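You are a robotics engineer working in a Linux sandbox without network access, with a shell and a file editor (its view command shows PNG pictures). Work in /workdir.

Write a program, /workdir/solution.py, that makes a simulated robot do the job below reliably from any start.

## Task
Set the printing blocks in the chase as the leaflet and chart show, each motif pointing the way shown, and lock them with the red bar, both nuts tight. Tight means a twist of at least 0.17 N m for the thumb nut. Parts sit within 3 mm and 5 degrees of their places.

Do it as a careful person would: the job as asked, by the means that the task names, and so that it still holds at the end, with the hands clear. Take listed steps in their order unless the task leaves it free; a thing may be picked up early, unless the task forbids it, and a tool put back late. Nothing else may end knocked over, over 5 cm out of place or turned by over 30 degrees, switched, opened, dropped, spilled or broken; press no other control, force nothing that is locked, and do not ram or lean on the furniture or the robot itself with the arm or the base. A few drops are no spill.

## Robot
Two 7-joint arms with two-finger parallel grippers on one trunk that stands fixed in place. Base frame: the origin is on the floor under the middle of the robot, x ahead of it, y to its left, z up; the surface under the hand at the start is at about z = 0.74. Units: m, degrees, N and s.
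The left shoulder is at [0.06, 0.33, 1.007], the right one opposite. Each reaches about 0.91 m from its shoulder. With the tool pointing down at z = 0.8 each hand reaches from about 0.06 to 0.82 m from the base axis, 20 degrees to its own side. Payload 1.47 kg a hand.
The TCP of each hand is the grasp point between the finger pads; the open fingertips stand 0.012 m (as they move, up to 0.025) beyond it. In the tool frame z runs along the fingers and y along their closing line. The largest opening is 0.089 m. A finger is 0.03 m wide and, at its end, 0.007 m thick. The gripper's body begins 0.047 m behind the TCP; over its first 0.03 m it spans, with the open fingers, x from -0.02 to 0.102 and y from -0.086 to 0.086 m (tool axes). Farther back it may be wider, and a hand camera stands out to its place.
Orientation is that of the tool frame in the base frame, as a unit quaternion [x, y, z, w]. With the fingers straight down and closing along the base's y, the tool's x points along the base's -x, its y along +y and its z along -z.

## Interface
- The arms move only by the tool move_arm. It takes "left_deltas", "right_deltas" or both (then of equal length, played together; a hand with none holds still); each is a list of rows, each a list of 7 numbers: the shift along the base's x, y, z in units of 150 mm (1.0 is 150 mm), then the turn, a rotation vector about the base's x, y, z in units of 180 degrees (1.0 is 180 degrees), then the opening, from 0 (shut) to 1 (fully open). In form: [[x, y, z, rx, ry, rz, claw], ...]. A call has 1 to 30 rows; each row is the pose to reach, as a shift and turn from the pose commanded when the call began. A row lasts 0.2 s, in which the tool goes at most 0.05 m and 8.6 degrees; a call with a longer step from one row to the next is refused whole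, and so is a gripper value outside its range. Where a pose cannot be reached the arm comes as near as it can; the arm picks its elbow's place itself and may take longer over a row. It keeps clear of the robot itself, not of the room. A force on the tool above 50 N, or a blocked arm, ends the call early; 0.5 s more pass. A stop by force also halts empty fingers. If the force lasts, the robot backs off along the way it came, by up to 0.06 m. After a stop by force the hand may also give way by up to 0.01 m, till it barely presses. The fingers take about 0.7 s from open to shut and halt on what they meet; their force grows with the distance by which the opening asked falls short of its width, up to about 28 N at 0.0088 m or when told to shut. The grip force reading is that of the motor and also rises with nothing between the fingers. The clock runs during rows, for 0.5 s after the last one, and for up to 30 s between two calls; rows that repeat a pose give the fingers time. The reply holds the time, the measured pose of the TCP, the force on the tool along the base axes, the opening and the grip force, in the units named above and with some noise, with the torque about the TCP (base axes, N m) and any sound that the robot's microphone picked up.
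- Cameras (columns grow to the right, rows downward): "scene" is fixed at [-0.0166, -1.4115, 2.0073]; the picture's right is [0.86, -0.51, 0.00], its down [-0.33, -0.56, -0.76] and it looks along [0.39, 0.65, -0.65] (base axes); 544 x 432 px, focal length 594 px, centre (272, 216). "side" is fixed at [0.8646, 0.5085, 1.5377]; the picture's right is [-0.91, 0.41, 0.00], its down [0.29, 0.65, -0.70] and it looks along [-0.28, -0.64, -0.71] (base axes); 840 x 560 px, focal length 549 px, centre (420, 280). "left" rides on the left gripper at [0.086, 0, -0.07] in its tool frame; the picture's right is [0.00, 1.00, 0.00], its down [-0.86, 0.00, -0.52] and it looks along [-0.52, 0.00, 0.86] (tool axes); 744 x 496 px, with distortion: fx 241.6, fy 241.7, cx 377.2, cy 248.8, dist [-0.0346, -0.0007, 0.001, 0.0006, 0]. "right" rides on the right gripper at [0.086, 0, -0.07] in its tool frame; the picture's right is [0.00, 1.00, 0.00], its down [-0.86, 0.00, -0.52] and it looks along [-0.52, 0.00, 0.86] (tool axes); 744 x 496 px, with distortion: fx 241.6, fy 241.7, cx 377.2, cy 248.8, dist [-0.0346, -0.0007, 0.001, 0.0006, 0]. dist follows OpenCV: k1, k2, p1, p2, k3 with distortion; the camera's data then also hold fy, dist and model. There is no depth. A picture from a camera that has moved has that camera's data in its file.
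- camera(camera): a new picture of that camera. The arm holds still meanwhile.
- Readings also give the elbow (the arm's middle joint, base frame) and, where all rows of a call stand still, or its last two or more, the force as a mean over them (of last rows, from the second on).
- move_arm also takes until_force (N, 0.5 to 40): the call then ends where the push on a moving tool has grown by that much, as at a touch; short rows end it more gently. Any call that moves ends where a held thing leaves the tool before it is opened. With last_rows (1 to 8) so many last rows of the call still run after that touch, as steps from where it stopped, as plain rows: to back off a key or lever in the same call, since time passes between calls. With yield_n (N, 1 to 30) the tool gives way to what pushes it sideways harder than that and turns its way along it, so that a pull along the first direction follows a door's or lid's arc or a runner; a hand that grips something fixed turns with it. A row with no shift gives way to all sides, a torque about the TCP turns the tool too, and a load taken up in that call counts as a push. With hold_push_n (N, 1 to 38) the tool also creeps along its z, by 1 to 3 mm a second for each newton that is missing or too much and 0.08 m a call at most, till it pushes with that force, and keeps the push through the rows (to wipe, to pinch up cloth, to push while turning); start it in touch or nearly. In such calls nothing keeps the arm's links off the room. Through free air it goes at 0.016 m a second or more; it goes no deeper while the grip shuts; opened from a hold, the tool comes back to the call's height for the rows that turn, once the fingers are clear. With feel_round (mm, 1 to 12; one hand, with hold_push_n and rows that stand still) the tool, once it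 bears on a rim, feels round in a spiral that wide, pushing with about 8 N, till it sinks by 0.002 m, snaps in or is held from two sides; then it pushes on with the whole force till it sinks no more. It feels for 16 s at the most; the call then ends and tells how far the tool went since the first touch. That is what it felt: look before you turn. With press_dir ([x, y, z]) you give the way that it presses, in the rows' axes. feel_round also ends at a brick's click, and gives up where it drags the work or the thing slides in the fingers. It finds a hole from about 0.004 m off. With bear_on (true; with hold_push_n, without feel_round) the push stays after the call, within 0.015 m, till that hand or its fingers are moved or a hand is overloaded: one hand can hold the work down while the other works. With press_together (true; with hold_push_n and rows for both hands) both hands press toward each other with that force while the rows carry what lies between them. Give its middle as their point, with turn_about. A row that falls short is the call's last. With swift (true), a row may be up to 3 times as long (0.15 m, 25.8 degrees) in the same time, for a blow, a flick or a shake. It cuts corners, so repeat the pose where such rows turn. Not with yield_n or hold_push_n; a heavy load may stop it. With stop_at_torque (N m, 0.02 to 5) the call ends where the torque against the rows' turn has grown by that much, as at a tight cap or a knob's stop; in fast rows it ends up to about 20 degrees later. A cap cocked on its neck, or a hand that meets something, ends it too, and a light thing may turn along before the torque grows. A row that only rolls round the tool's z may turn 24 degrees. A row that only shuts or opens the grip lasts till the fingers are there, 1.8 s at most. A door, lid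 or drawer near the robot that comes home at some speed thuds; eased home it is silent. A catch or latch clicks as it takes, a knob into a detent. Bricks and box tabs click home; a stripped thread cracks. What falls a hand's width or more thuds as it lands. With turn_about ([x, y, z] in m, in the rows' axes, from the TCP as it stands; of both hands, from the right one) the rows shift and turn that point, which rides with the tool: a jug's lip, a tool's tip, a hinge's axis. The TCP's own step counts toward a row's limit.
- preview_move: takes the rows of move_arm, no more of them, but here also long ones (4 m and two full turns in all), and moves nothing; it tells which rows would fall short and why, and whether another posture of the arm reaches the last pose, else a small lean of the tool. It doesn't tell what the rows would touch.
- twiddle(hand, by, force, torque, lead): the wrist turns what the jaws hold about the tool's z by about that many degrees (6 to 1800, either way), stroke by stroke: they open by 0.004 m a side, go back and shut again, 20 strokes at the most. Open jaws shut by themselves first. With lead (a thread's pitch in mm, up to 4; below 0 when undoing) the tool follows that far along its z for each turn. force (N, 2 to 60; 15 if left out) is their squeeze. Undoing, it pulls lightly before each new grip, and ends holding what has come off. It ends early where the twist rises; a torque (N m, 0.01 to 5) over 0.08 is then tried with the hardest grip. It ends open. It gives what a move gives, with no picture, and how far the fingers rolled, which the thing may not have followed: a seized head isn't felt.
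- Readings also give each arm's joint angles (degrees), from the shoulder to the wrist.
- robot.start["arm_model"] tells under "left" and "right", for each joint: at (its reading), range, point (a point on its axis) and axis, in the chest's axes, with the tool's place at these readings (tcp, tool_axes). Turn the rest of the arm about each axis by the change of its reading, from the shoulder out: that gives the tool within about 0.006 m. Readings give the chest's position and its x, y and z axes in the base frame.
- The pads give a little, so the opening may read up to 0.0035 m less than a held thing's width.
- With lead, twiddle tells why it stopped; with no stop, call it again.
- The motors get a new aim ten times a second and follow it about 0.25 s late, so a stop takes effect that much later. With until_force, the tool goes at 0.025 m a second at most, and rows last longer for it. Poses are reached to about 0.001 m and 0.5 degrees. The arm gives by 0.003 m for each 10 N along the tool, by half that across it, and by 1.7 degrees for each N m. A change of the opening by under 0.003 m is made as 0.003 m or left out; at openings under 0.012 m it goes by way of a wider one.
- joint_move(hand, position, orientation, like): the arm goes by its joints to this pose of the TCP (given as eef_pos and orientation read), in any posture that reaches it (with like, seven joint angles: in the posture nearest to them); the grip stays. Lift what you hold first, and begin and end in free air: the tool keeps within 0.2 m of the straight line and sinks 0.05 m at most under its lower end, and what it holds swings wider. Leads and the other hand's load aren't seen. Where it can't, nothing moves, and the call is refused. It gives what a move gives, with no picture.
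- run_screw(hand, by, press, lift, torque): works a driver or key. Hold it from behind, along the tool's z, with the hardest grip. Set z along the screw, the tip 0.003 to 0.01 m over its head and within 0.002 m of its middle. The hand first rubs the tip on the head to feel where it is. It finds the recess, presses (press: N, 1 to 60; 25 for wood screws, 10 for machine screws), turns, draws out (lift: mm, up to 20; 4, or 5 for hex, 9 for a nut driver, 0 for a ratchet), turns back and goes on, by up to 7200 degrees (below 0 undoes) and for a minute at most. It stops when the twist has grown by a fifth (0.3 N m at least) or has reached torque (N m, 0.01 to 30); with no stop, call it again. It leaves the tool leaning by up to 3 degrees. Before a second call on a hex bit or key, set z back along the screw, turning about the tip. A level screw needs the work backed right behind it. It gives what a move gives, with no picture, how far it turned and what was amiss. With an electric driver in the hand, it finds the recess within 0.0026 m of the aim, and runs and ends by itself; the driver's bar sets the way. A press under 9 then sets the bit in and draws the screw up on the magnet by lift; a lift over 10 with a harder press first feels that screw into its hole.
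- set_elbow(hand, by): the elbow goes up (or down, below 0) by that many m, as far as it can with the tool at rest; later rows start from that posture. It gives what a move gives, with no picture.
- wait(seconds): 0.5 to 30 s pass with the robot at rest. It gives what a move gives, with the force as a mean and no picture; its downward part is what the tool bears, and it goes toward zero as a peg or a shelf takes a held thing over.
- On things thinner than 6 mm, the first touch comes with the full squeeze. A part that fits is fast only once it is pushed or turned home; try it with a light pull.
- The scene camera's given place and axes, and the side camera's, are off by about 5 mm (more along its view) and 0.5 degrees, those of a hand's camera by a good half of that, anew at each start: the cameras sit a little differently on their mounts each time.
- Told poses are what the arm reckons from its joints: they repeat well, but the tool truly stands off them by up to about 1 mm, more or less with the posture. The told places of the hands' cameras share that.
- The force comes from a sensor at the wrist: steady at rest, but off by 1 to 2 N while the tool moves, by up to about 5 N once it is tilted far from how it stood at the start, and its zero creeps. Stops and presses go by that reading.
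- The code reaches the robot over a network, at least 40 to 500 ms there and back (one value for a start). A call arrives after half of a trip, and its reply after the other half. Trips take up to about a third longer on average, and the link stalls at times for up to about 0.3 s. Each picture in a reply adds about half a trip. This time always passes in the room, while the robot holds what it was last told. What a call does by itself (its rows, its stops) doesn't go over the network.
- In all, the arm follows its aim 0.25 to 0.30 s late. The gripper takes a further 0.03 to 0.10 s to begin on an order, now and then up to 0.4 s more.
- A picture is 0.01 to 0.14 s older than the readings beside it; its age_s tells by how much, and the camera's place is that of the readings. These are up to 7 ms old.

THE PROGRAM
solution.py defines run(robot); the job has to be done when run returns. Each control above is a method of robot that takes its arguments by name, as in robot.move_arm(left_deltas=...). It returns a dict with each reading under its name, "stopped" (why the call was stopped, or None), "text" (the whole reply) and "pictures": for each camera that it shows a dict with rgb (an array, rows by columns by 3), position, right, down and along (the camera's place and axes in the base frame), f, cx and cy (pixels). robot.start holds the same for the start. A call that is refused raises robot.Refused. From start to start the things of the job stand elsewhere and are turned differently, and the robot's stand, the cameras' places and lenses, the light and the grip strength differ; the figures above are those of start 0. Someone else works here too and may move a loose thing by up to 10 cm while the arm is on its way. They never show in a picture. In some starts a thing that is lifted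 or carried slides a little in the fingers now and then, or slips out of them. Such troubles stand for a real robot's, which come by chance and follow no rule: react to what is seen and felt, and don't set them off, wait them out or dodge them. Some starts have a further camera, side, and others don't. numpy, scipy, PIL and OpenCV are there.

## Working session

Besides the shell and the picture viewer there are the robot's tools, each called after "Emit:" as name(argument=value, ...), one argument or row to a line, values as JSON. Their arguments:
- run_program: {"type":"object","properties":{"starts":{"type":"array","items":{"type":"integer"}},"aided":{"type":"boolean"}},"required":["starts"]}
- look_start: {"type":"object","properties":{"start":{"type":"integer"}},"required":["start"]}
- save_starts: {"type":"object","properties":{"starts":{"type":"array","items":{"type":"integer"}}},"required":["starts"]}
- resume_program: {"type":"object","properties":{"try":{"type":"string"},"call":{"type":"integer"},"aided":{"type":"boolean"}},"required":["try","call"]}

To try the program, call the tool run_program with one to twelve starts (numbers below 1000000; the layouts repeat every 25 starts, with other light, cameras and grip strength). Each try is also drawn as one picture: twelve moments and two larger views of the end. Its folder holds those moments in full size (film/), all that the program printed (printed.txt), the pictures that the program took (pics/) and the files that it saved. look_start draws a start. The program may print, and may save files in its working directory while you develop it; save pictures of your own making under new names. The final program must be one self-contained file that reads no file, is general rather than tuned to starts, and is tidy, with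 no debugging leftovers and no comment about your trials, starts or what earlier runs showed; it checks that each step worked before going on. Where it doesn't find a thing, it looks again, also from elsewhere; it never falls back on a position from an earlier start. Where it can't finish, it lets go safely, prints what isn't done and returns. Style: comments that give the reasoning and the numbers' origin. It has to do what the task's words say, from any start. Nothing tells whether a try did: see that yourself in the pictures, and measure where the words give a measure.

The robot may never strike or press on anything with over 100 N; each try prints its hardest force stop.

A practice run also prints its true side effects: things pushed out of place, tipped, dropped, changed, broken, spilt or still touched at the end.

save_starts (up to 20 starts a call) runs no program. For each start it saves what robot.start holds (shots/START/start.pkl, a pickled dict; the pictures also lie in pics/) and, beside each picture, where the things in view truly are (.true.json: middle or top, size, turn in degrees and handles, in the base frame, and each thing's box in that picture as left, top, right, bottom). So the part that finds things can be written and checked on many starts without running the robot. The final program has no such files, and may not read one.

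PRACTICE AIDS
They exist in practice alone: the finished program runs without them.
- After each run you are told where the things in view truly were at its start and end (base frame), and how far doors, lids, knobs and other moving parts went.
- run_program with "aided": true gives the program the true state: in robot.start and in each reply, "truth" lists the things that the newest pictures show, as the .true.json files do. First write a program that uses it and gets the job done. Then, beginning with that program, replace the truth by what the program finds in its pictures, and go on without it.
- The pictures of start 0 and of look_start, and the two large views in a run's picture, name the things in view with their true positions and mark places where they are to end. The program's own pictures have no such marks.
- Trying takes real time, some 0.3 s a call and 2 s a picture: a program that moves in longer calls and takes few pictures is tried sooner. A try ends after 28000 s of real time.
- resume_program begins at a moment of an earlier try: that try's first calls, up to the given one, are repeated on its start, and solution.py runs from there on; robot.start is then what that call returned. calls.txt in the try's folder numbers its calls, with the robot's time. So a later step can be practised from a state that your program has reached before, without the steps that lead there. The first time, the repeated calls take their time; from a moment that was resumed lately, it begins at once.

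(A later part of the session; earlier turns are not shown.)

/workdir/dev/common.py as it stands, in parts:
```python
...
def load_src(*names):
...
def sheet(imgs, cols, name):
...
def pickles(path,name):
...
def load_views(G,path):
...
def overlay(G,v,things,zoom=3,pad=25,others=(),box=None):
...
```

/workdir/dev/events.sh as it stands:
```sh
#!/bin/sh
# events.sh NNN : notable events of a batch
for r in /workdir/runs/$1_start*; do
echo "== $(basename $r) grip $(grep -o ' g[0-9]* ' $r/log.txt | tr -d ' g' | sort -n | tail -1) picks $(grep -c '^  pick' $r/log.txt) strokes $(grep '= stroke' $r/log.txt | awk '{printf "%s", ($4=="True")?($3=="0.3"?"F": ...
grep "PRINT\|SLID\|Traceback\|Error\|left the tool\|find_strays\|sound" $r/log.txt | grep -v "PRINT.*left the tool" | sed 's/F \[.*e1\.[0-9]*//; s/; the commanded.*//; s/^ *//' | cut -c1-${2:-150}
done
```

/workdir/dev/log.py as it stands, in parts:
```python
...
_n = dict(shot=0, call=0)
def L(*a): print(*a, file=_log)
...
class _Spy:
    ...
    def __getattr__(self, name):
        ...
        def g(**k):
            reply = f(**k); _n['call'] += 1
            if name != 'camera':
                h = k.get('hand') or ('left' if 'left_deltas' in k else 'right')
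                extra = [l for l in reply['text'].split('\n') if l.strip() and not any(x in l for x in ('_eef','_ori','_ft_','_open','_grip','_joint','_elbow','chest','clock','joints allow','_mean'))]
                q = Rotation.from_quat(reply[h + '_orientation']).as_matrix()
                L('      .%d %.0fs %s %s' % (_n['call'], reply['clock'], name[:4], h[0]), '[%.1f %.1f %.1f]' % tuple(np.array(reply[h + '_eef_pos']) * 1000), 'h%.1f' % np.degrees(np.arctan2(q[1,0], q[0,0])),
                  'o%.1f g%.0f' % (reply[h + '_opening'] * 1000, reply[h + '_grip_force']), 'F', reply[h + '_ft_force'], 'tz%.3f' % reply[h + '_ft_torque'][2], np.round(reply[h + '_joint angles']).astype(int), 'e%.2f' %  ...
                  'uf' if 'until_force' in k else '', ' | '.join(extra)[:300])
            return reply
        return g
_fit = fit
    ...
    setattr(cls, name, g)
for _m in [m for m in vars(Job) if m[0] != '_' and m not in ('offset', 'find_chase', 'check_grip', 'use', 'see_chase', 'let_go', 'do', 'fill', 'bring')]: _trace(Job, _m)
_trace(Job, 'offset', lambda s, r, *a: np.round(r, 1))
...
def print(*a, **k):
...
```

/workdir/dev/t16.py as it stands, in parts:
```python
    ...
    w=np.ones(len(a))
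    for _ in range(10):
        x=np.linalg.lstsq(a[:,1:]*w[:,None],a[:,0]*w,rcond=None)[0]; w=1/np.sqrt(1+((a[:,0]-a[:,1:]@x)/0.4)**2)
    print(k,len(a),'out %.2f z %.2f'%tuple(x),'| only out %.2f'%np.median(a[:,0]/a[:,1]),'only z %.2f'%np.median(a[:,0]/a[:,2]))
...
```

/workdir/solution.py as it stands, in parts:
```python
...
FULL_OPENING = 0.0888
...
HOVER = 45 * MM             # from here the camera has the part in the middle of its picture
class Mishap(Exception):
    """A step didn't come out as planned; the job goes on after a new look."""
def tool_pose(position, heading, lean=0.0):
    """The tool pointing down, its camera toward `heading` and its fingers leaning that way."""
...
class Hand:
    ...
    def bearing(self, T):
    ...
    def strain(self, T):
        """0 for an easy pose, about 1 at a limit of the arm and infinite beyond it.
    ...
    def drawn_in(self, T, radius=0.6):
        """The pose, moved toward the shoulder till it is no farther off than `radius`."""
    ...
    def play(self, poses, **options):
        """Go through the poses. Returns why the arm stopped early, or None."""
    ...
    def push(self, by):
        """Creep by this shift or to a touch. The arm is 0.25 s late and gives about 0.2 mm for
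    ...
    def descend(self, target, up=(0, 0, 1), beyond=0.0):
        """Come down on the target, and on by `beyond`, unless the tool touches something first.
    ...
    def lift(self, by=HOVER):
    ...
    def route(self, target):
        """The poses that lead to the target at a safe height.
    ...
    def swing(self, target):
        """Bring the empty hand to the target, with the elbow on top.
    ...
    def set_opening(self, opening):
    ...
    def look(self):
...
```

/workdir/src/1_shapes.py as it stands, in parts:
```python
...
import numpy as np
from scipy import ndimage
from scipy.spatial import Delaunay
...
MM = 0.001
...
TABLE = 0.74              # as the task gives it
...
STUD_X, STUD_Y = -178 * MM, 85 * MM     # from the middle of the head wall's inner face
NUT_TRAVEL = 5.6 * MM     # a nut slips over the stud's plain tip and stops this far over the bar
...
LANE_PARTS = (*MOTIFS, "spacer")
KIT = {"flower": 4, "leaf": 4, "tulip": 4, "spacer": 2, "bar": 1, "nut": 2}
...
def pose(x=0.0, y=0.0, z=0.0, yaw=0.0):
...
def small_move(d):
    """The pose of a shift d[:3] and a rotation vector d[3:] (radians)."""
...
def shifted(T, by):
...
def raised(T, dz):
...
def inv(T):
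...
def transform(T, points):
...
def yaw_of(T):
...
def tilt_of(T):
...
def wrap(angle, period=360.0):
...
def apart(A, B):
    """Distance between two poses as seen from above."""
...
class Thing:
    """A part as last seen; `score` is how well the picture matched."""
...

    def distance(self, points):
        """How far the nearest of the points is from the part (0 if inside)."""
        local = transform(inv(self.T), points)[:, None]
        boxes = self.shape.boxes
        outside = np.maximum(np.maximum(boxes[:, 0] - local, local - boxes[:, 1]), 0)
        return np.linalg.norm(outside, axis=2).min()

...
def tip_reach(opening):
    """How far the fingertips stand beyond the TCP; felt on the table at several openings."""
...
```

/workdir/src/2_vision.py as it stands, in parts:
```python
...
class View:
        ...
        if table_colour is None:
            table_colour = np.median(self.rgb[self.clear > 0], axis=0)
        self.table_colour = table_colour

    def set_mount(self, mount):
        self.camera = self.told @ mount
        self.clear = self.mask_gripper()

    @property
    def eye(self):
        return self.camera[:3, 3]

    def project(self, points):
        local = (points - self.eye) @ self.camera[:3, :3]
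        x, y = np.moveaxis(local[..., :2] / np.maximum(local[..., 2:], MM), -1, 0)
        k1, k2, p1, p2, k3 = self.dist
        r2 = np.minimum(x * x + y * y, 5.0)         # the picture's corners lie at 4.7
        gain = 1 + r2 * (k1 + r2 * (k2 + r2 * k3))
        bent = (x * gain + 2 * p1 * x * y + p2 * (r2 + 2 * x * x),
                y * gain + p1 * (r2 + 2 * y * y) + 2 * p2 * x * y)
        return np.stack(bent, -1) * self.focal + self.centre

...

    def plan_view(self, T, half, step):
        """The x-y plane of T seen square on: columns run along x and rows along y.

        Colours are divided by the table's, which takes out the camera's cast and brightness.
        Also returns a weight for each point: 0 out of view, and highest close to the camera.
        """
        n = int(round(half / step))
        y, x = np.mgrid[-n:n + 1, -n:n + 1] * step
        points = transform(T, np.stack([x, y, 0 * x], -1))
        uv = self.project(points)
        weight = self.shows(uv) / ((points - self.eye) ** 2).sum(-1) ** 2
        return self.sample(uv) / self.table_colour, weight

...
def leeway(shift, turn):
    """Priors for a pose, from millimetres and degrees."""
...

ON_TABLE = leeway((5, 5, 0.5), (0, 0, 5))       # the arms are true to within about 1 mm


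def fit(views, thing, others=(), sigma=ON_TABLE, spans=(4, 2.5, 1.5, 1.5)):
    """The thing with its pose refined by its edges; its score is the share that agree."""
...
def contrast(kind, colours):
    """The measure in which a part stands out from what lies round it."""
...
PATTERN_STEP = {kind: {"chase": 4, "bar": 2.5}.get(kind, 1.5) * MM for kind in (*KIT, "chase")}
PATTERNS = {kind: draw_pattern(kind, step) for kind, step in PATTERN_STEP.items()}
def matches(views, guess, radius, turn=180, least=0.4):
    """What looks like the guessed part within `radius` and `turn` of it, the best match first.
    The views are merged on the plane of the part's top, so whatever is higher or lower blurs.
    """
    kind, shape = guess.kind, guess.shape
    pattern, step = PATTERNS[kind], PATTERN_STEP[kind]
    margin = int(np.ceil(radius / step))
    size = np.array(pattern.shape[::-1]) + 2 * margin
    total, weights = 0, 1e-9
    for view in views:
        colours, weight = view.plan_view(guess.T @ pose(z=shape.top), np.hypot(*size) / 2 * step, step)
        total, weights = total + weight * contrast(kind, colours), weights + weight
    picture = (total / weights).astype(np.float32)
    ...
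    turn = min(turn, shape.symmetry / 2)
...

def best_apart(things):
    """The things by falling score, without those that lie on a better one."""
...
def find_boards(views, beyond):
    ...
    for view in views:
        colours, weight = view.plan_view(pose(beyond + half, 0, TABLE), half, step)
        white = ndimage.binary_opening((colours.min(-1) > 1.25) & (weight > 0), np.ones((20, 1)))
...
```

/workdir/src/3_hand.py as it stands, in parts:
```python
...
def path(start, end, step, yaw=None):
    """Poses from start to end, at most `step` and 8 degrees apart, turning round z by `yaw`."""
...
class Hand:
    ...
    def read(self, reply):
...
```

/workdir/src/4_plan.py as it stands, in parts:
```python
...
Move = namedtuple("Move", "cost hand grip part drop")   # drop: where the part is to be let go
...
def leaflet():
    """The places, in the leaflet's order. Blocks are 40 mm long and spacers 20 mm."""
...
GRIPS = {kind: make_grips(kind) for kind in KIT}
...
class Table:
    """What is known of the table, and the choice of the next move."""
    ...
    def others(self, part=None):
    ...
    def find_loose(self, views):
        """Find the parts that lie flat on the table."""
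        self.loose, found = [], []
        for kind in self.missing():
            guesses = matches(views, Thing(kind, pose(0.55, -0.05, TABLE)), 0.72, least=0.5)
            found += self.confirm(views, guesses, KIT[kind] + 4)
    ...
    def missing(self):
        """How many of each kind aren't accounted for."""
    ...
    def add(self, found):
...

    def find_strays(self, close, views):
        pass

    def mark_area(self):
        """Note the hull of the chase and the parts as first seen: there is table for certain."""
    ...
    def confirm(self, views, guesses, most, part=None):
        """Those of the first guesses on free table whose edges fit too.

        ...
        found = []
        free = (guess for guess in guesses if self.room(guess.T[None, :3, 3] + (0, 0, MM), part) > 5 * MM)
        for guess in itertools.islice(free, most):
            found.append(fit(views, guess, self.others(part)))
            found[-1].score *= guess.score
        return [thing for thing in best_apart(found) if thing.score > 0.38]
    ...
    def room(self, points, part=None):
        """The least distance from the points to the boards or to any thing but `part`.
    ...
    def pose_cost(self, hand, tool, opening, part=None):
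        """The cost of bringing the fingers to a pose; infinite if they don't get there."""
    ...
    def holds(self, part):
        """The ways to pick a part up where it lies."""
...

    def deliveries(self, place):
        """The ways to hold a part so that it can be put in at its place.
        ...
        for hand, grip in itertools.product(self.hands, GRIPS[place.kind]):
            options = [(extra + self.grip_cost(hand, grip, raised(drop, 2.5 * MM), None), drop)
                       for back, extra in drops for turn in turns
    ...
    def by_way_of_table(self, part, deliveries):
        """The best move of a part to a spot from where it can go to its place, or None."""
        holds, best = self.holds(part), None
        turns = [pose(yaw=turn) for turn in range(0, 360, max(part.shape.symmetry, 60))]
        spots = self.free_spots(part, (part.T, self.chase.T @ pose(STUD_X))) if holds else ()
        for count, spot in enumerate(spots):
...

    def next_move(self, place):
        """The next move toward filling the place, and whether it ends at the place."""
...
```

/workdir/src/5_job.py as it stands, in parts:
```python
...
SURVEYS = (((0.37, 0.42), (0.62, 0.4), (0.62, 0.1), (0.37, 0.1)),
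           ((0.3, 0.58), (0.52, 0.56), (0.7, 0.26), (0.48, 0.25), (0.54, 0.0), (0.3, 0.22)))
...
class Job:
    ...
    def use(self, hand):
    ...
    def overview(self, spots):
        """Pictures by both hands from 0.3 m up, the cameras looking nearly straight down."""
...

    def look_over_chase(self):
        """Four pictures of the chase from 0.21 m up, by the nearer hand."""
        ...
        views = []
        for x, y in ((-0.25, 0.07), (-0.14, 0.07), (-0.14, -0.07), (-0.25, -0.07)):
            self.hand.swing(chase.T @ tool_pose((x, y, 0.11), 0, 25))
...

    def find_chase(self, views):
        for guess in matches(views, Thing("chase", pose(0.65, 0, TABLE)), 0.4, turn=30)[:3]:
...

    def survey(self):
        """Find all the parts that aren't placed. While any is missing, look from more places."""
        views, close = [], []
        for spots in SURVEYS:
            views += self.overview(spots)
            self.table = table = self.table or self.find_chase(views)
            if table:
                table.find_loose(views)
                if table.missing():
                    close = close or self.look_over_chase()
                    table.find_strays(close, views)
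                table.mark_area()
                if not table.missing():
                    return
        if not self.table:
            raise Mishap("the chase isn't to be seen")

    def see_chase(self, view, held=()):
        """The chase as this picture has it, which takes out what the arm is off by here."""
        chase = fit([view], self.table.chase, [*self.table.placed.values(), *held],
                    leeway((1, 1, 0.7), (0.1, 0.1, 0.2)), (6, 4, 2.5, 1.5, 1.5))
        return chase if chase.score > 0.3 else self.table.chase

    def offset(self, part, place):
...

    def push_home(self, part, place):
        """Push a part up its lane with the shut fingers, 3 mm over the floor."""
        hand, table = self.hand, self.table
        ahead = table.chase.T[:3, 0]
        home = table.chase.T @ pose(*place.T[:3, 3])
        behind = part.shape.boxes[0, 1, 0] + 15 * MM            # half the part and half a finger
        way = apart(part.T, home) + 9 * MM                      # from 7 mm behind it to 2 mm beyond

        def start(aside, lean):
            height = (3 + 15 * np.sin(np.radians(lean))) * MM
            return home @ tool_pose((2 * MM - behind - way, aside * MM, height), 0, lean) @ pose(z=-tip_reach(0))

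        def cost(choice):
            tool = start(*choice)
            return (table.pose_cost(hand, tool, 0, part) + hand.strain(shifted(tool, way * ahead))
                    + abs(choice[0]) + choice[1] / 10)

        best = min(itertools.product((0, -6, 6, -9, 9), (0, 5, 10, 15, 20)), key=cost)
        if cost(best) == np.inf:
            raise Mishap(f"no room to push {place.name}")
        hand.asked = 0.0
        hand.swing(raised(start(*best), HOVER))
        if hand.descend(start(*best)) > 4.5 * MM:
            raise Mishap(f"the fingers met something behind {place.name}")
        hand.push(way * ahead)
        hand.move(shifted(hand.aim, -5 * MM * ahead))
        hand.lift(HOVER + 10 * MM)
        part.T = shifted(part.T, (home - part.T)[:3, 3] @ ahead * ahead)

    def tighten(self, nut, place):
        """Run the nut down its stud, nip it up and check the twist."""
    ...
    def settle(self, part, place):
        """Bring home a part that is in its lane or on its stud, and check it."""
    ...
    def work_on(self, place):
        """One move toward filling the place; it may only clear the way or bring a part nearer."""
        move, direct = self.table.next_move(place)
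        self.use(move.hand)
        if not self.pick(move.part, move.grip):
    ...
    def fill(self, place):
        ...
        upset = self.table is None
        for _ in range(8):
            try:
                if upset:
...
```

View /tmp/a.png

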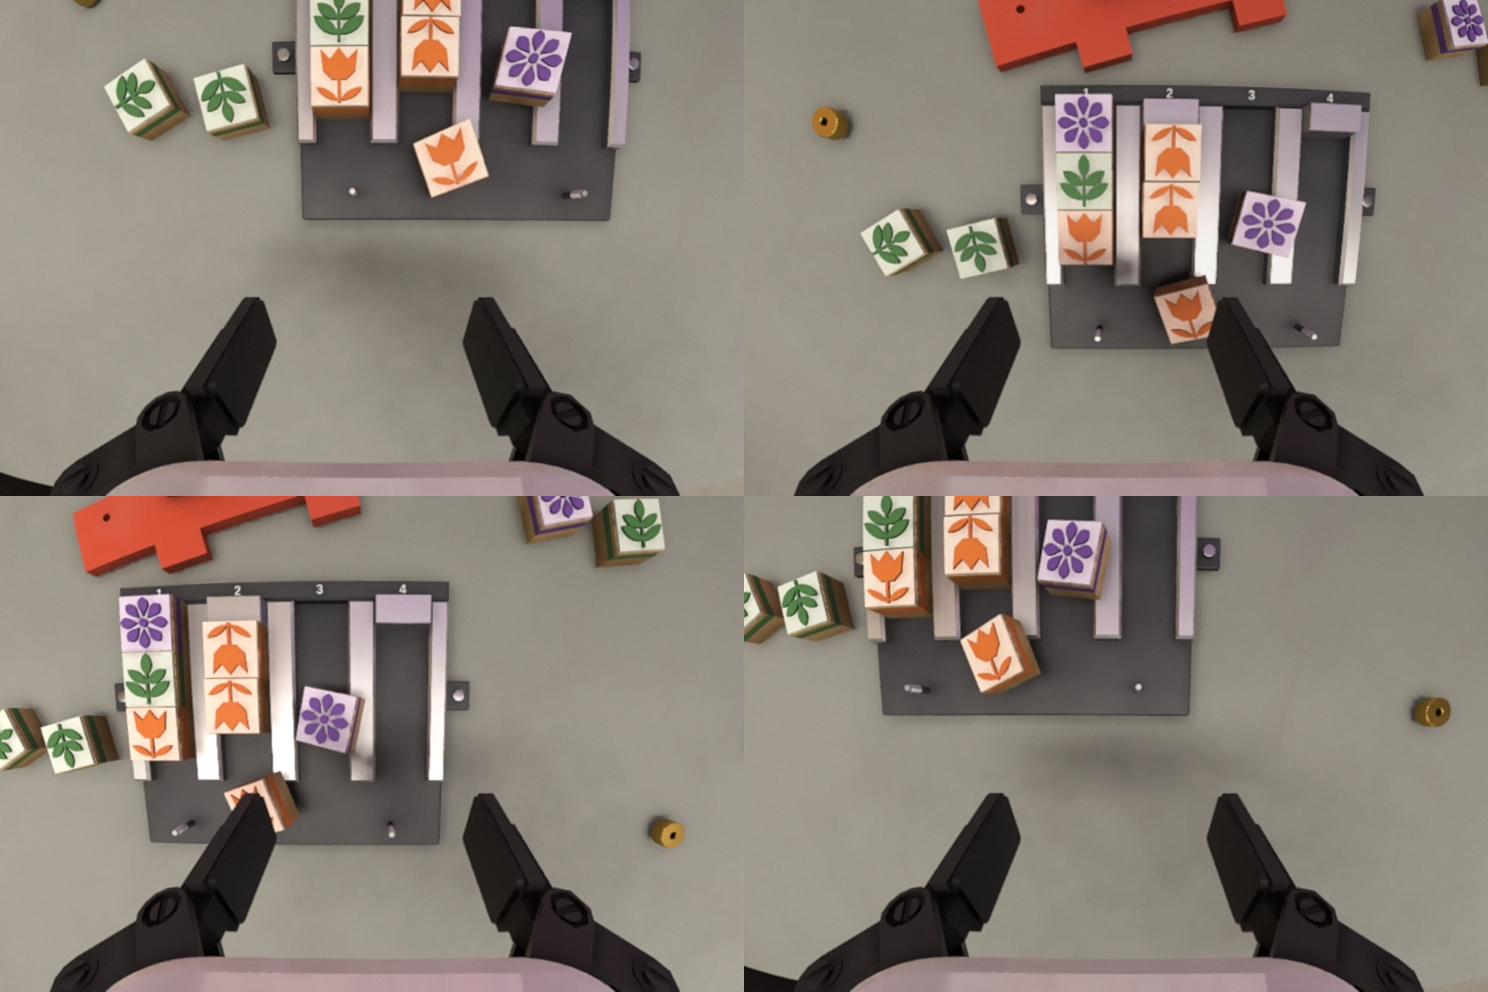

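```bash
cd /workdir && python - <<'EOF'
def sub(path, old, new):
    s=open(path).read(); assert s.count(old)==1,(path,old[:60],s.count(old)); open(path,'w').write(s.replace(old,new))
sub('src/2_vision.py','''    def plan_view(self, T, half, step):
        """The x-y plane of T seen square on: columns run along x and rows along y.
''','''    def plan_view(self, T, size, step):
        """The x-y plane of T seen square on: size[0] rows along y, and size[1] columns along x.
''')
sub('src/2_vision.py','''        n = int(round(half / step))
        y, x = np.mgrid[-n:n + 1, -n:n + 1] * step
''','''        y, x = (np.indices(size) - (np.reshape(size, (2, 1, 1)) - 1) / 2) * step
''')
sub('src/2_vision.py','''view.plan_view(guess.T @ pose(z=shape.top), np.hypot(*size) / 2 * step, step)''','''view.plan_view(guess.T @ pose(z=shape.top), [int(np.hypot(*size))] * 2, step)''')
sub('src/2_vision.py','''view.plan_view(pose(beyond + half, 0, TABLE), half, step)''','''view.plan_view(pose(beyond + half, 0, TABLE), [round(2 * half / step) + 1] * 2, step)''')
sub('src/2_vision.py','''def best_apart(things):''','''def likeness(views, thing):
    """How well the thing's pattern correlates with each view that shows it, at just its pose."""
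    pattern, scores = PATTERNS[thing.kind], []
    for view in views:
        colours, weight = view.plan_view(thing.T @ pose(z=thing.shape.top), pattern.shape, PATTERN_STEP[thing.kind])
        shown = weight > 0
        if shown.mean() > 0.75:
            a, b = (values[shown] - values[shown].mean() for values in (contrast(thing.kind, colours), pattern))
            scores.append(a @ b / np.sqrt((a @ a + 0.003 * len(a)) * (b @ b)))      # as the chequer above
    return scores


def fit_askew(views, guess, others):
    """The pose of a part that may lean, from two or more views: by its pattern, then its edges."""
    views = [view for view in views if likeness([view], guess)]
    top = pose(z=guess.shape.top)

    def moved(x):
        return Thing(guess.kind, guess.T @ top @ small_move(x * leeway((2, 2, 4), (10, 10, 4))) @ inv(top))

    def score(thing):
        return sum(likeness(views, thing)) / max(len(views), 2)

    best = optimize.minimize(lambda x: -score(moved(x)), np.zeros(6), method="Nelder-Mead",
                             options={"initial_simplex": np.eye(7, 6), "xatol": 0.1, "fatol": 0.003}).x
    fitted = fit(views, moved(best), others, leeway((2, 2, 2), (4, 4, 3))) if views else guess
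    fitted.score *= score(fitted)
    return fitted


def best_apart(things):''')
sub('src/1_shapes.py','from scipy import ndimage','from scipy import ndimage, optimize')
sub('src/4_plan.py','''    def find_strays(self, close, views):
        pass
''','''    def find_strays(self, views, near, radius):
        """Find missing parts that have fallen on the chase or on others, and may lean."""
        found = []
        for kind, count in self.missing().items():
            guesses = [guess for height in range(0, 41, 8)
                       for guess in matches(views, Thing(kind, pose(*near[:2, 3], TABLE + height * MM)), radius, least=0.3)
                       if self.has_space(guess, 8 * MM)]
            found += [fit_askew(views, guess, self.others()) for guess in best_apart(guesses)[:count + 4]]
        self.add([part for part in found if part.score > 0.3 and self.has_space(part, 3 * MM)])
        return found

    def has_space(self, part, give):
        """Whether the part, made smaller by `give` all round, is clear of all else."""
        low, high = part.shape.boxes[0]
        middle, half = (low + high) / 2, np.maximum((high - low) / 2 - give, 0)
        points = transform(part.T, middle + half * np.array(list(itertools.product((-1, 0, 1), repeat=3))))
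        return points[:, 2].min() > TABLE and all(other.distance(points) > 0 for other in self.others(part))
''')
sub('src/5_job.py','''((-0.25, 0.07), (-0.14, 0.07), (-0.14, -0.07), (-0.25, -0.07))''','''((-0.2, 0.07), (-0.11, 0.07), (-0.11, -0.07), (-0.2, -0.07))''')
EOF
cat > dev/t17.py <<'EOF'
# stray search on the close views of a run: t17.py RUN [which sets]
import sys,time,re; sys.path.insert(0,'dev')
from common import *
G=load_src('1','2','3','4'); globals().update(G)
run=sys.argv[1]; vs=load_views(G,run); log=open(f'runs/{run}/log.txt').read()
ch=[f for f in pickles(run,'fits.pkl') if f['kind']=='chase'][0]
P={p.name:p for p in leaflet()}
ims=[]
for k,m in enumerate(re.finditer('look_over_chase',log)):
    if len(sys.argv)>2 and str(k) not in sys.argv[2].split(','): continue
    ns=[int(x) for x in re.findall(r'\[shot (\d+)',log[m.start():])[:4]]
    tb=Table([],Thing('chase',ch['T']),None)
    cur=re.findall(r'work_on (.*)',log[:m.start()])[-1].strip()
    for p in leaflet():
        if p.name==cur: break
        tb.placed[p.name]=Thing(p.kind,ch['T']@p.T)
    line=re.findall(r'= find_loose (.*)',log[:m.start()])[-1]
    for kk,x,y in re.findall(r'(\w\w)\((-?\d+),(-?\d+)',line):
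        kind=[n for n in KIT if n[:2]==kk][0]
        if len(sys.argv)>3 and kind in sys.argv[3].split(','): continue
        g=matches([vs[n] for n in range(ns[0]-8,ns[0])],Thing(kind,pose(int(x)/1000,int(y)/1000,TABLE)),.005,least=.2)
        tb.loose.append(g[0] if g else Thing(kind,pose(int(x)/1000,int(y)/1000,TABLE)))
    t=time.time(); miss=dict(tb.missing()); n0=len(tb.loose)
    found=tb.find_strays([vs[n] for n in ns],ch['T']@pose(-.09),.17)
    print(k,miss,'%.1fs'%(time.time()-t),' '.join('%s%s(%.0f,%.0f,%.0f y%.0f t%.0f)%.2f'%('*' if p in tb.loose else '',p.kind[:2],*transform(p.T,(0,0,.012))*1000,yaw_of(p.T),tilt_of(p.T),p.score) for p in sorted(found,key=lambda p:-p.score)[:7]))
    ims+=[overlay(G,vs[n],[p],zoom=3,pad=10) for p in tb.loose[n0:] for n in ns if likeness([vs[n]],p)]
if ims: sheet(ims[:24],6,'/tmp/a.png')
EOF
python dev/t17.py 016_start29; python dev/t17.py 016_start40 0,1; python dev/t17.py 016_start29 0,3,8 spacer,nut,leaf,bar
```

```text
0 {'tulip': 1} 2.8s *tu(545,-177,764 y20 t14)0.85 tu(431,-267,766 y-96 t10)0.15 tu(628,-113,785 y-1 t28)0.07 tu(647,-195,802 y1 t17)0.05 tu(438,-194,784 y-165 t0)0.00
1 {'tulip': 2} 2.9s *tu(545,-184,765 y20 t17)0.85 *tu(616,-168,760 y-180 t1)0.84 tu(646,-202,806 y1 t26)0.14 tu(609,-108,794 y-14 t23)0.08 tu(625,-113,789 y-1 t18)0.05 tu(570,-156,785 y-13 t18)0.04
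2 {'tulip': 2} 3.0s *tu(545,-184,765 y20 t17)0.88 tu(660,-169,761 y-180 t3)0.82 *tu(616,-168,760 y180 t1)0.75 tu(608,-108,796 y-10 t25)0.08 tu(621,-107,792 y-0 t12)0.06 tu(571,-155,780 y-27 t38)0.04
3 {'tulip': 2} 2.9s tu(661,-168,759 y180 t1)0.90 *tu(545,-184,765 y20 t17)0.87 *tu(619,-168,760 y180 t2)0.69 tu(607,-107,793 y-4 t12)0.10 tu(579,-171,766 y1 t6)0.09 tu(624,-113,789 y0 t21)0.07
4 {'tulip': 2} 2.9s *tu(545,-184,765 y20 t17)0.88 tu(661,-168,760 y-180 t2)0.72 *tu(620,-168,761 y-180 t2)0.63 tu(607,-109,796 y-6 t26)0.09 tu(624,-114,789 y0 t21)0.06 tu(580,-172,767 y-167 t10)0.05
5 {'flower': 1, 'tulip': 2} 4.3s *tu(545,-184,765 y20 t17)0.87 *fl(611,-238,765 y-12 t13)0.78 tu(661,-168,760 y-180 t2)0.74 *tu(620,-168,760 y180 t2)0.67 fl(637,-105,760 y9 t11)0.23 fl(675,-106,771 y0 t6)0.20 tu(624,-114,789 y0 t20)0.09
6 {'flower': 1, 'tulip': 2} 4.5s *tu(545,-184,765 y20 t17)0.86 *fl(611,-238,765 y-12 t13)0.79 tu(661,-168,760 y180 t2)0.76 *tu(620,-168,760 y-180 t2)0.64 fl(675,-106,771 y1 t6)0.21 tu(609,-108,796 y-14 t33)0.10 tu(626,-114,786 y-5 t26)0.07
7 {'flower': 1, 'tulip': 2} 4.4s *tu(545,-184,765 y21 t17)0.85 tu(661,-168,760 y180 t1)0.78 *fl(611,-238,765 y-12 t14)0.77 *tu(621,-168,760 y180 t1)0.66 fl(675,-107,771 y0 t6)0.20 tu(608,-108,794 y-13 t26)0.09 fl(635,-111,782 y-4 t17)0.07
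8 {'flower': 1, 'tulip': 2} 4.4s *tu(545,-184,765 y20 t17)0.87 *fl(611,-238,765 y-12 t14)0.78 tu(661,-168,760 y-180 t2)0.75 *tu(621,-168,761 y-180 t1)0.67 fl(675,-106,771 y0 t6)0.20 tu(608,-109,796 y-10 t30)0.09 tu(626,-114,786 y-5 t26)0.06
0 {'flower': 1} 1.5s *fl(579,-243,761 y0 t1)0.75 fl(622,-119,760 y-0 t1)0.74 fl(682,-181,760 y-0 t1)0.67 fl(676,-57,771 y1 t4)0.22 fl(637,-58,761 y0 t1)0.22
1 {'flower': 1} 1.4s *fl(579,-243,761 y0 t2)0.73 fl(621,-119,760 y-0 t1)0.69 fl(676,-183,771 y-1 t6)0.23 fl(676,-57,771 y0 t5)0.22 fl(643,-58,773 y-4 t46)0.13
0 {'leaf': 3, 'tulip': 1, 'bar': 1, 'nut': 2} 7.8s le(640,-106,761 y-0 t2)0.86 *tu(545,-177,764 y20 t14)0.85 *le(592,-22,753 y-167 t1)0.81 nu(551,-173,771 y-3 t19)0.22 tu(431,-267,766 y-96 t10)0.15 tu(628,-113,785 y-1 t28)0.07 le(651,-193,796 y70 t47)0.07
3 {'leaf': 3, 'tulip': 2, 'bar': 1, 'nut': 2} 7.8s tu(661,-168,759 y180 t1)0.90 *tu(545,-184,765 y20 t17)0.87 *le(592,-21,753 y-167 t1)0.85 *tu(619,-168,760 y180 t2)0.69 nu(654,-168,771 y-9 t24)0.27 nu(609,-106,768 y-7 t13)0.26 nu(611,-168,772 y-6 t15)0.25
8 {'flower': 1, 'leaf': 3, 'tulip': 2, 'bar': 1, 'nut': 2} 10.0s *tu(545,-184,765 y20 t17)0.87 *le(592,-21,753 y-167 t1)0.82 *fl(611,-238,765 y-12 t14)0.78 tu(661,-168,760 y-180 t2)0.75 le(640,-106,761 y-1 t2)0.72 *tu(621,-168,761 y-180 t1)0.67 le(611,-238,765 y77 t14)0.49
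```

```bash
cd /workdir && python - <<'EOF'
def sub(path, old, new):
    s=open(path).read(); assert s.count(old)==1,(path,old[:60],s.count(old)); open(path,'w').write(s.replace(old,new))
P='src/4_plan.py'; J='src/5_job.py'
sub('src/1_shapes.py','''    def distance(self, points):''','''    @property
    def astray(self):
        """Whether it lies on anything but the bare table."""
        return self.T[2, 3] > TABLE + 4 * MM or tilt_of(self.T) > 5

    def distance(self, points):''')
sub(P,'''best_apart(guesses)[:count + 4]]''','''best_apart(guesses)[:KIT[kind] + 4]]''')
sub(P,'''        for kind, count in self.missing().items():
            guesses = [guess for height''','''        for kind in self.missing():
            guesses = [guess for height''')
sub(P,'''part.score > 0.3 and self.has_space(part, 3 * MM)''','''part.score > 0.35 and self.has_space(part, 4 * MM)''')
sub(P,'''    def has_space(self, part, give):
        """Whether the part, made smaller by `give` all round, is clear of all else."""
        low, high = part.shape.boxes[0]
        middle, half = (low + high) / 2, np.maximum((high - low) / 2 - give, 0)
        points = transform(part.T, middle + half * np.array(list(itertools.product((-1, 0, 1), repeat=3))))
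''','''    def has_space(self, guess, give, part=None):
        """Whether the guess, made smaller by `give` all round, is clear of all things but `part`."""
        low, high = guess.shape.boxes[0]
        middle, half = (low + high) / 2, np.maximum((high - low) / 2 - give, 0)
        points = transform(guess.T, middle + half * np.array(list(itertools.product((-1, 0, 1), repeat=3))))
''')
sub(P,'''        free = (guess for guess in guesses if self.room(guess.T[None, :3, 3] + (0, 0, MM), part) > 5 * MM)
        for guess in itertools.islice(free, most):
            found.append(fit(views, guess, self.others(part)))
''','''        for guess in itertools.islice((guess for guess in guesses if self.has_space(guess, 4 * MM, part)), most):
            found.append(fit(views, guess, self.others(part), ASKEW if guess.astray else ON_TABLE))
''')
sub(P,'''"""Those of the first guesses on free table whose edges fit too.''','''"""Those of the first guesses in free space whose edges fit too.''')
sub('src/2_vision.py','''ON_TABLE = leeway((5, 5, 0.5), (0, 0, 5))       # the arms are true to within about 1 mm
''','''ON_TABLE = leeway((5, 5, 0.5), (0, 0, 5))       # the arms are true to within about 1 mm
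ASKEW = leeway((2, 2, 1), (3, 3, 3))
''')
sub('src/2_vision.py','''others, leeway((2, 2, 2), (4, 4, 3))) if views''','''others, ASKEW) if views''')
sub(P,'''    def deliveries(self, place):''','''    def deliveries(self, place, part=None):''')
sub(P,'''raised(drop, 2.5 * MM), None), drop)''','''raised(drop, 2.5 * MM), part), drop)''')
s=open(P).read(); a=s.index('    def next_move')
s=s[:a]+'''    def in_line(self, part, place, back=3 * MM):
        """Whether the part sits at its place or up to `back` short of it, the right way round."""
        x, y, z = (inv(self.chase.T) @ part.T - place.T)[:3, 3]
        turn = wrap(yaw_of(inv(self.chase.T @ place.T) @ part.T), part.shape.symmetry)
        return (part.kind == place.kind and -back < x < 3 * MM and abs(y) < 3 * MM and abs(turn) < 5
                and z < 3.5 * MM + NUT_TRAVEL * (part.kind == "nut") and tilt_of(part.T) < 7)

    def seated(self, place):
        """A loose part that has only to be pushed or turned home at this place, or None."""
        back = 55 * MM if place.kind in LANE_PARTS else 3 * MM
        return next((part for part in self.loose if part.astray and self.in_line(part, place, back)), None)

    def strays(self, place):
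        """The parts that lie on the chase or on others and don't belong there, the highest first."""
        return sorted((part for part in self.loose if part.astray and part is not self.seated(place)
                       and not any(self.in_line(part, other) for other in leaflet())), key=lambda part: -part.T[2, 3])

    def direct(self, parts, deliveries):
        """The best move of one of the parts straight to its place, or None."""
        # The columns are set from left to right, so the parts on the left are used up first.
        moves = [way._replace(cost=way.cost + hold.cost - 2 * part.T[1, 3], part=part)
                 for part in parts for hold in self.holds(part)
                 for way in deliveries if way.hand is hold.hand and way.grip is hold.grip]
        return min(moves, key=lambda move: move.cost, default=None)

    def aside(self, parts, deliveries=None):
        """The best move of one of the parts to a free spot on the table, or None."""
        moves = [self.by_way_of_table(part, deliveries) for part in parts]
        return min(filter(None, moves), key=lambda move: move.cost, default=None)

    def next_move(self, place):
        """The next move toward filling the place, and whether it ends at the place."""
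        strays = self.strays(place)
        parts = strays or [part for part in self.loose if part.kind == place.kind]
        if not strays:
            deliveries = self.deliveries(place)
        elif len(strays) == 1 and strays[0].kind == place.kind and not self.seated(place):
            deliveries = self.deliveries(place, strays[0])
        else:
            deliveries = []
        move = self.direct(parts, deliveries)
        if move:
            return move, True
        if deliveries or strays:
            # A part that is hemmed in is freed by moving a neighbour away.
            neighbours = [thing for thing in self.loose if thing not in parts
                          and any(apart(thing.T, part.T) < 0.08 for part in parts)]
            move = self.aside(parts, deliveries) or self.aside(neighbours)
        if not move:
            raise Mishap("no part for it is within reach")
        return move, False
'''
open(P,'w').write(s)
sub(P,'''        holds, best = self.holds(part), None
''','''        holds, best = self.holds(part), None
        deliveries = deliveries or [Move(0, hand, grip, part, None) for hand in self.hands for grip in GRIPS[part.kind]]
''')

s=open(J).read(); a=s.index('    def look_over_chase'); b=s.index('    def find_chase')
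s=s[:a]+'''    def hover(self, centre, x=-0.05, y=0.0):
        """Bring the camera of the nearer hand 0.21 m over a spot; x and y put its fingers beside it."""
        self.use(min(self.hands, key=lambda hand: abs(hand.bearing(centre)) + 5 * hand.parked))
        self.hand.asked = FULL_OPENING
        position = (max(centre[0, 3] + x, 0.3), centre[1, 3] + y, TABLE + 0.11)
        self.hand.swing(self.hand.drawn_in(tool_pose(position, 0, 25), 0.68))

    def look_round(self, centre):
        """Four close pictures, of which at least two show each point within 0.12 m of the centre."""
        views = []
        for x, y in ((-0.11, 0.07), (-0.02, 0.07), (-0.02, -0.07), (-0.11, -0.07)):
            self.hover(centre, x, y)
            views.append(self.hand.look())
        return views

'''+s[b:]
a=s.index('    def survey'); b=s.index('    def see_chase')
s=s[:a]+'''    def survey(self):
        """Find all the parts that aren't placed. While any is missing, look from more places."""
        views, close = [], []
        suspect = self.hand.T if self.table else None       # a part may have fallen near the hand
        for spots in SURVEYS:
            views += self.overview(spots)
            self.table = table = self.table or self.find_chase(views)
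            if not table:
                continue
            table.find_loose(views)
            table.mark_area()
            middle = table.chase.T @ pose(STUD_X / 2)
            for k, centre in enumerate([middle] + [suspect] * (suspect is not None)):
                if table.missing():
                    if k == len(close):
                        close.append(self.look_round(centre))
                    table.find_strays(close[k], centre)
            if not table.missing():
                return
        if not self.table:
            raise Mishap("the chase isn't to be seen")

'''+s[b:]
a=s.index('    def push_home'); b=s.index('    def tighten')
s=s[:a]+'''    def push_home(self, part, place):
        """Push a part up its lane with the shut fingers, 3 mm over the floor."""
        table = self.table
        ahead = table.chase.T[:3, 0]
        home = table.chase.T @ pose(*place.T[:3, 3])
        behind = part.shape.boxes[0, 1, 0] + 15 * MM            # half the part and half a finger
        way = apart(part.T, home) + 9 * MM                      # from 7 mm behind it to 2 mm beyond
        ways = []
        for hand, aside, lean in itertools.product(self.hands, (0, -6, 6, -9, 9), (0, 5, 10, 15, 20)):
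            tips = (2 * MM - behind - way, aside * MM, (3 + 15 * np.sin(np.radians(lean))) * MM)
            start = home @ tool_pose(tips, 0, lean) @ pose(z=-tip_reach(0))
            cost = table.pose_cost(hand, start, 0, part) + hand.strain(shifted(start, way * ahead))
            ways.append((cost + abs(aside) + lean / 10 + 2 * hand.parked, hand, start))
        cost, hand, start = min(ways, key=lambda way: way[0])
        if cost == np.inf:
            raise Mishap("there is no room to push it home")
        self.use(hand)
        hand.asked = 0.0
        hand.swing(raised(start, HOVER))
        if hand.descend(start) > 4.5 * MM:
            raise Mishap("the fingers met something behind it")
        hand.push(way * ahead)
        hand.move(shifted(hand.aim, -5 * MM * ahead))
        hand.lift(HOVER + 10 * MM)
        part.T = shifted(part.T, (home - part.T)[:3, 3] @ ahead * ahead)

'''+s[b:]
open(J,'w').write(s)
sub(J,'''        move, direct = self.table.next_move(place)
''','''        part = self.table.seated(place)
        if part and not self.table.strays(place):
            self.hover(part.T)
            return self.settle(part, place)
        move, direct = self.table.next_move(place)
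''')
sub(P,'''    def find_strays(self, views, near, radius):''','''    def find_strays(self, views, near):''')
sub(P,'''TABLE + height * MM)), radius, least=0.3)''','''TABLE + height * MM)), 0.17, least=0.3)''')
sub(J,"for _ in range(8):\n            try:","for _ in range(10):\n            try:")
sub('dev/t17.py',",ch['T']@pose(-.09),.17)",",ch['T']@pose(-.09))")
sub('dev/t17.py',"re.finditer('look_over_chase',log)","re.finditer('look_over_chase|look_round',log)")
sub('dev/log.py',"'let_go', 'do',","'let_go', 'hover', 'do',")
sub('dev/log.py',"            return reply\n","""            elif reply.get('truth'):
                _n['truth'] = reply['truth']
                with open('truth.pkl', 'ab') as f: _pk.dump((_n['shot'], reply['truth']), f)
                odd = ['%s%s y%.0f t%.0f' % (t['name'].split()[0], np.round(np.array(t['centre']) * 1000).astype(int), t['yaw'] + 90, t['tilt']) for t in reply['truth'] if t['tilt'] > 3 and t['centre'][2] < 0.795]
                if odd != _n.get('odd') and odd: L('      TRUE', ' '.join(odd))
                _n['odd'] = odd
            return reply
""")
EOF
cat > dev/stress.py <<'EOF'

# ---- development only: let parts fall on the way, to exercise the recovery
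_rng = np.random.default_rng(int(_time.time() * 1000) % 2**31)
STRESS = dict(p=0.45, left=8, kinds=None)
_bring = Job.bring
def _dropping_bring(self, part, grip, drop):
    hand = self.hand
    poses = hand.route(raised(drop @ grip.T, HOVER))
    if STRESS['left'] and len(poses) > 6 and _rng.random() < STRESS['p'] and (not STRESS['kinds'] or part.kind in STRESS['kinds']):
        STRESS['left'] -= 1
        k = int(_rng.integers(max(3, len(poses) - 6), len(poses)))
        first = max(k - 12, 0)
        if first: hand.play(poses[:first])
        start = hand.aim; seg = (poses + poses[-1:] * 3)[first:k + 3]
        rows = [[*(T[:3, 3] - start[:3, 3]) / 0.15, *Rotation.from_matrix(T[:3, :3] @ start[:3, :3].T).as_rotvec() / np.pi,
                 0.0 if first + i < k - 1 else (grip.width + 0.012) / FULL_OPENING] for i, T in enumerate(seg)]
        hand.read(self.robot.move_arm(**{hand.name + '_deltas': np.array(rows).tolist()})); hand.aim = hand.T
        hand.set_opening(0.0)
        raise Mishap('FORCED DROP of a %s' % part.kind)
    return _bring(self, part, grip, drop)
Job.bring = _dropping_bring
EOF
cat > build.sh <<'EOF'
#!/bin/sh
cd /workdir
case "$1" in
final) cat src/[1-9]*.py > solution.py;;
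stress) cat src/[1-9]*.py dev/log.py dev/stress.py > solution.py; [ -n "$2" ] && echo "STRESS.update($2)" >> solution.py;;
*) cat src/[1-9]*.py dev/log.py > solution.py;;
esac
python -c "import ast;ast.parse(open('solution.py').read())" && wc -l solution.py
EOF
sed -i 's/\\|sound"/\\|sound\\|TRUE"/' dev/events.sh; python dev/t5.py 1 15 | cut -c1-200; python dev/t17.py 016_start29 8; ./build.sh stress "p=0.4,left=7"
```

```text
1 10s spLp, spRp, flL/4, leL, tuL, tuR, flR, leL, flR, leL/12, tuR, tuL/20p, flR/8, leL/8, baR/16>(0.60,-0.32), baR, nuL
15 9s spRp, spRp, flR, leL, tuL, tuR, flR, leL, flR, leR, tuR, tuR, flL/37 c9, leR/8, baR, nuL/4
8 {'flower': 1, 'tulip': 2} 5.3s *tu(545,-184,765 y20 t17)0.87 *fl(611,-238,765 y-12 t14)0.78 tu(661,-168,760 y-180 t2)0.75 *tu(621,-168,760 y-180 t1)0.67 fl(675,-106,771 y0 t6)0.20 tu(608,-109,796 y-10 t30)0.09 tu(625,-114,786 y-5 t26)0.07
1464 solution.py
```

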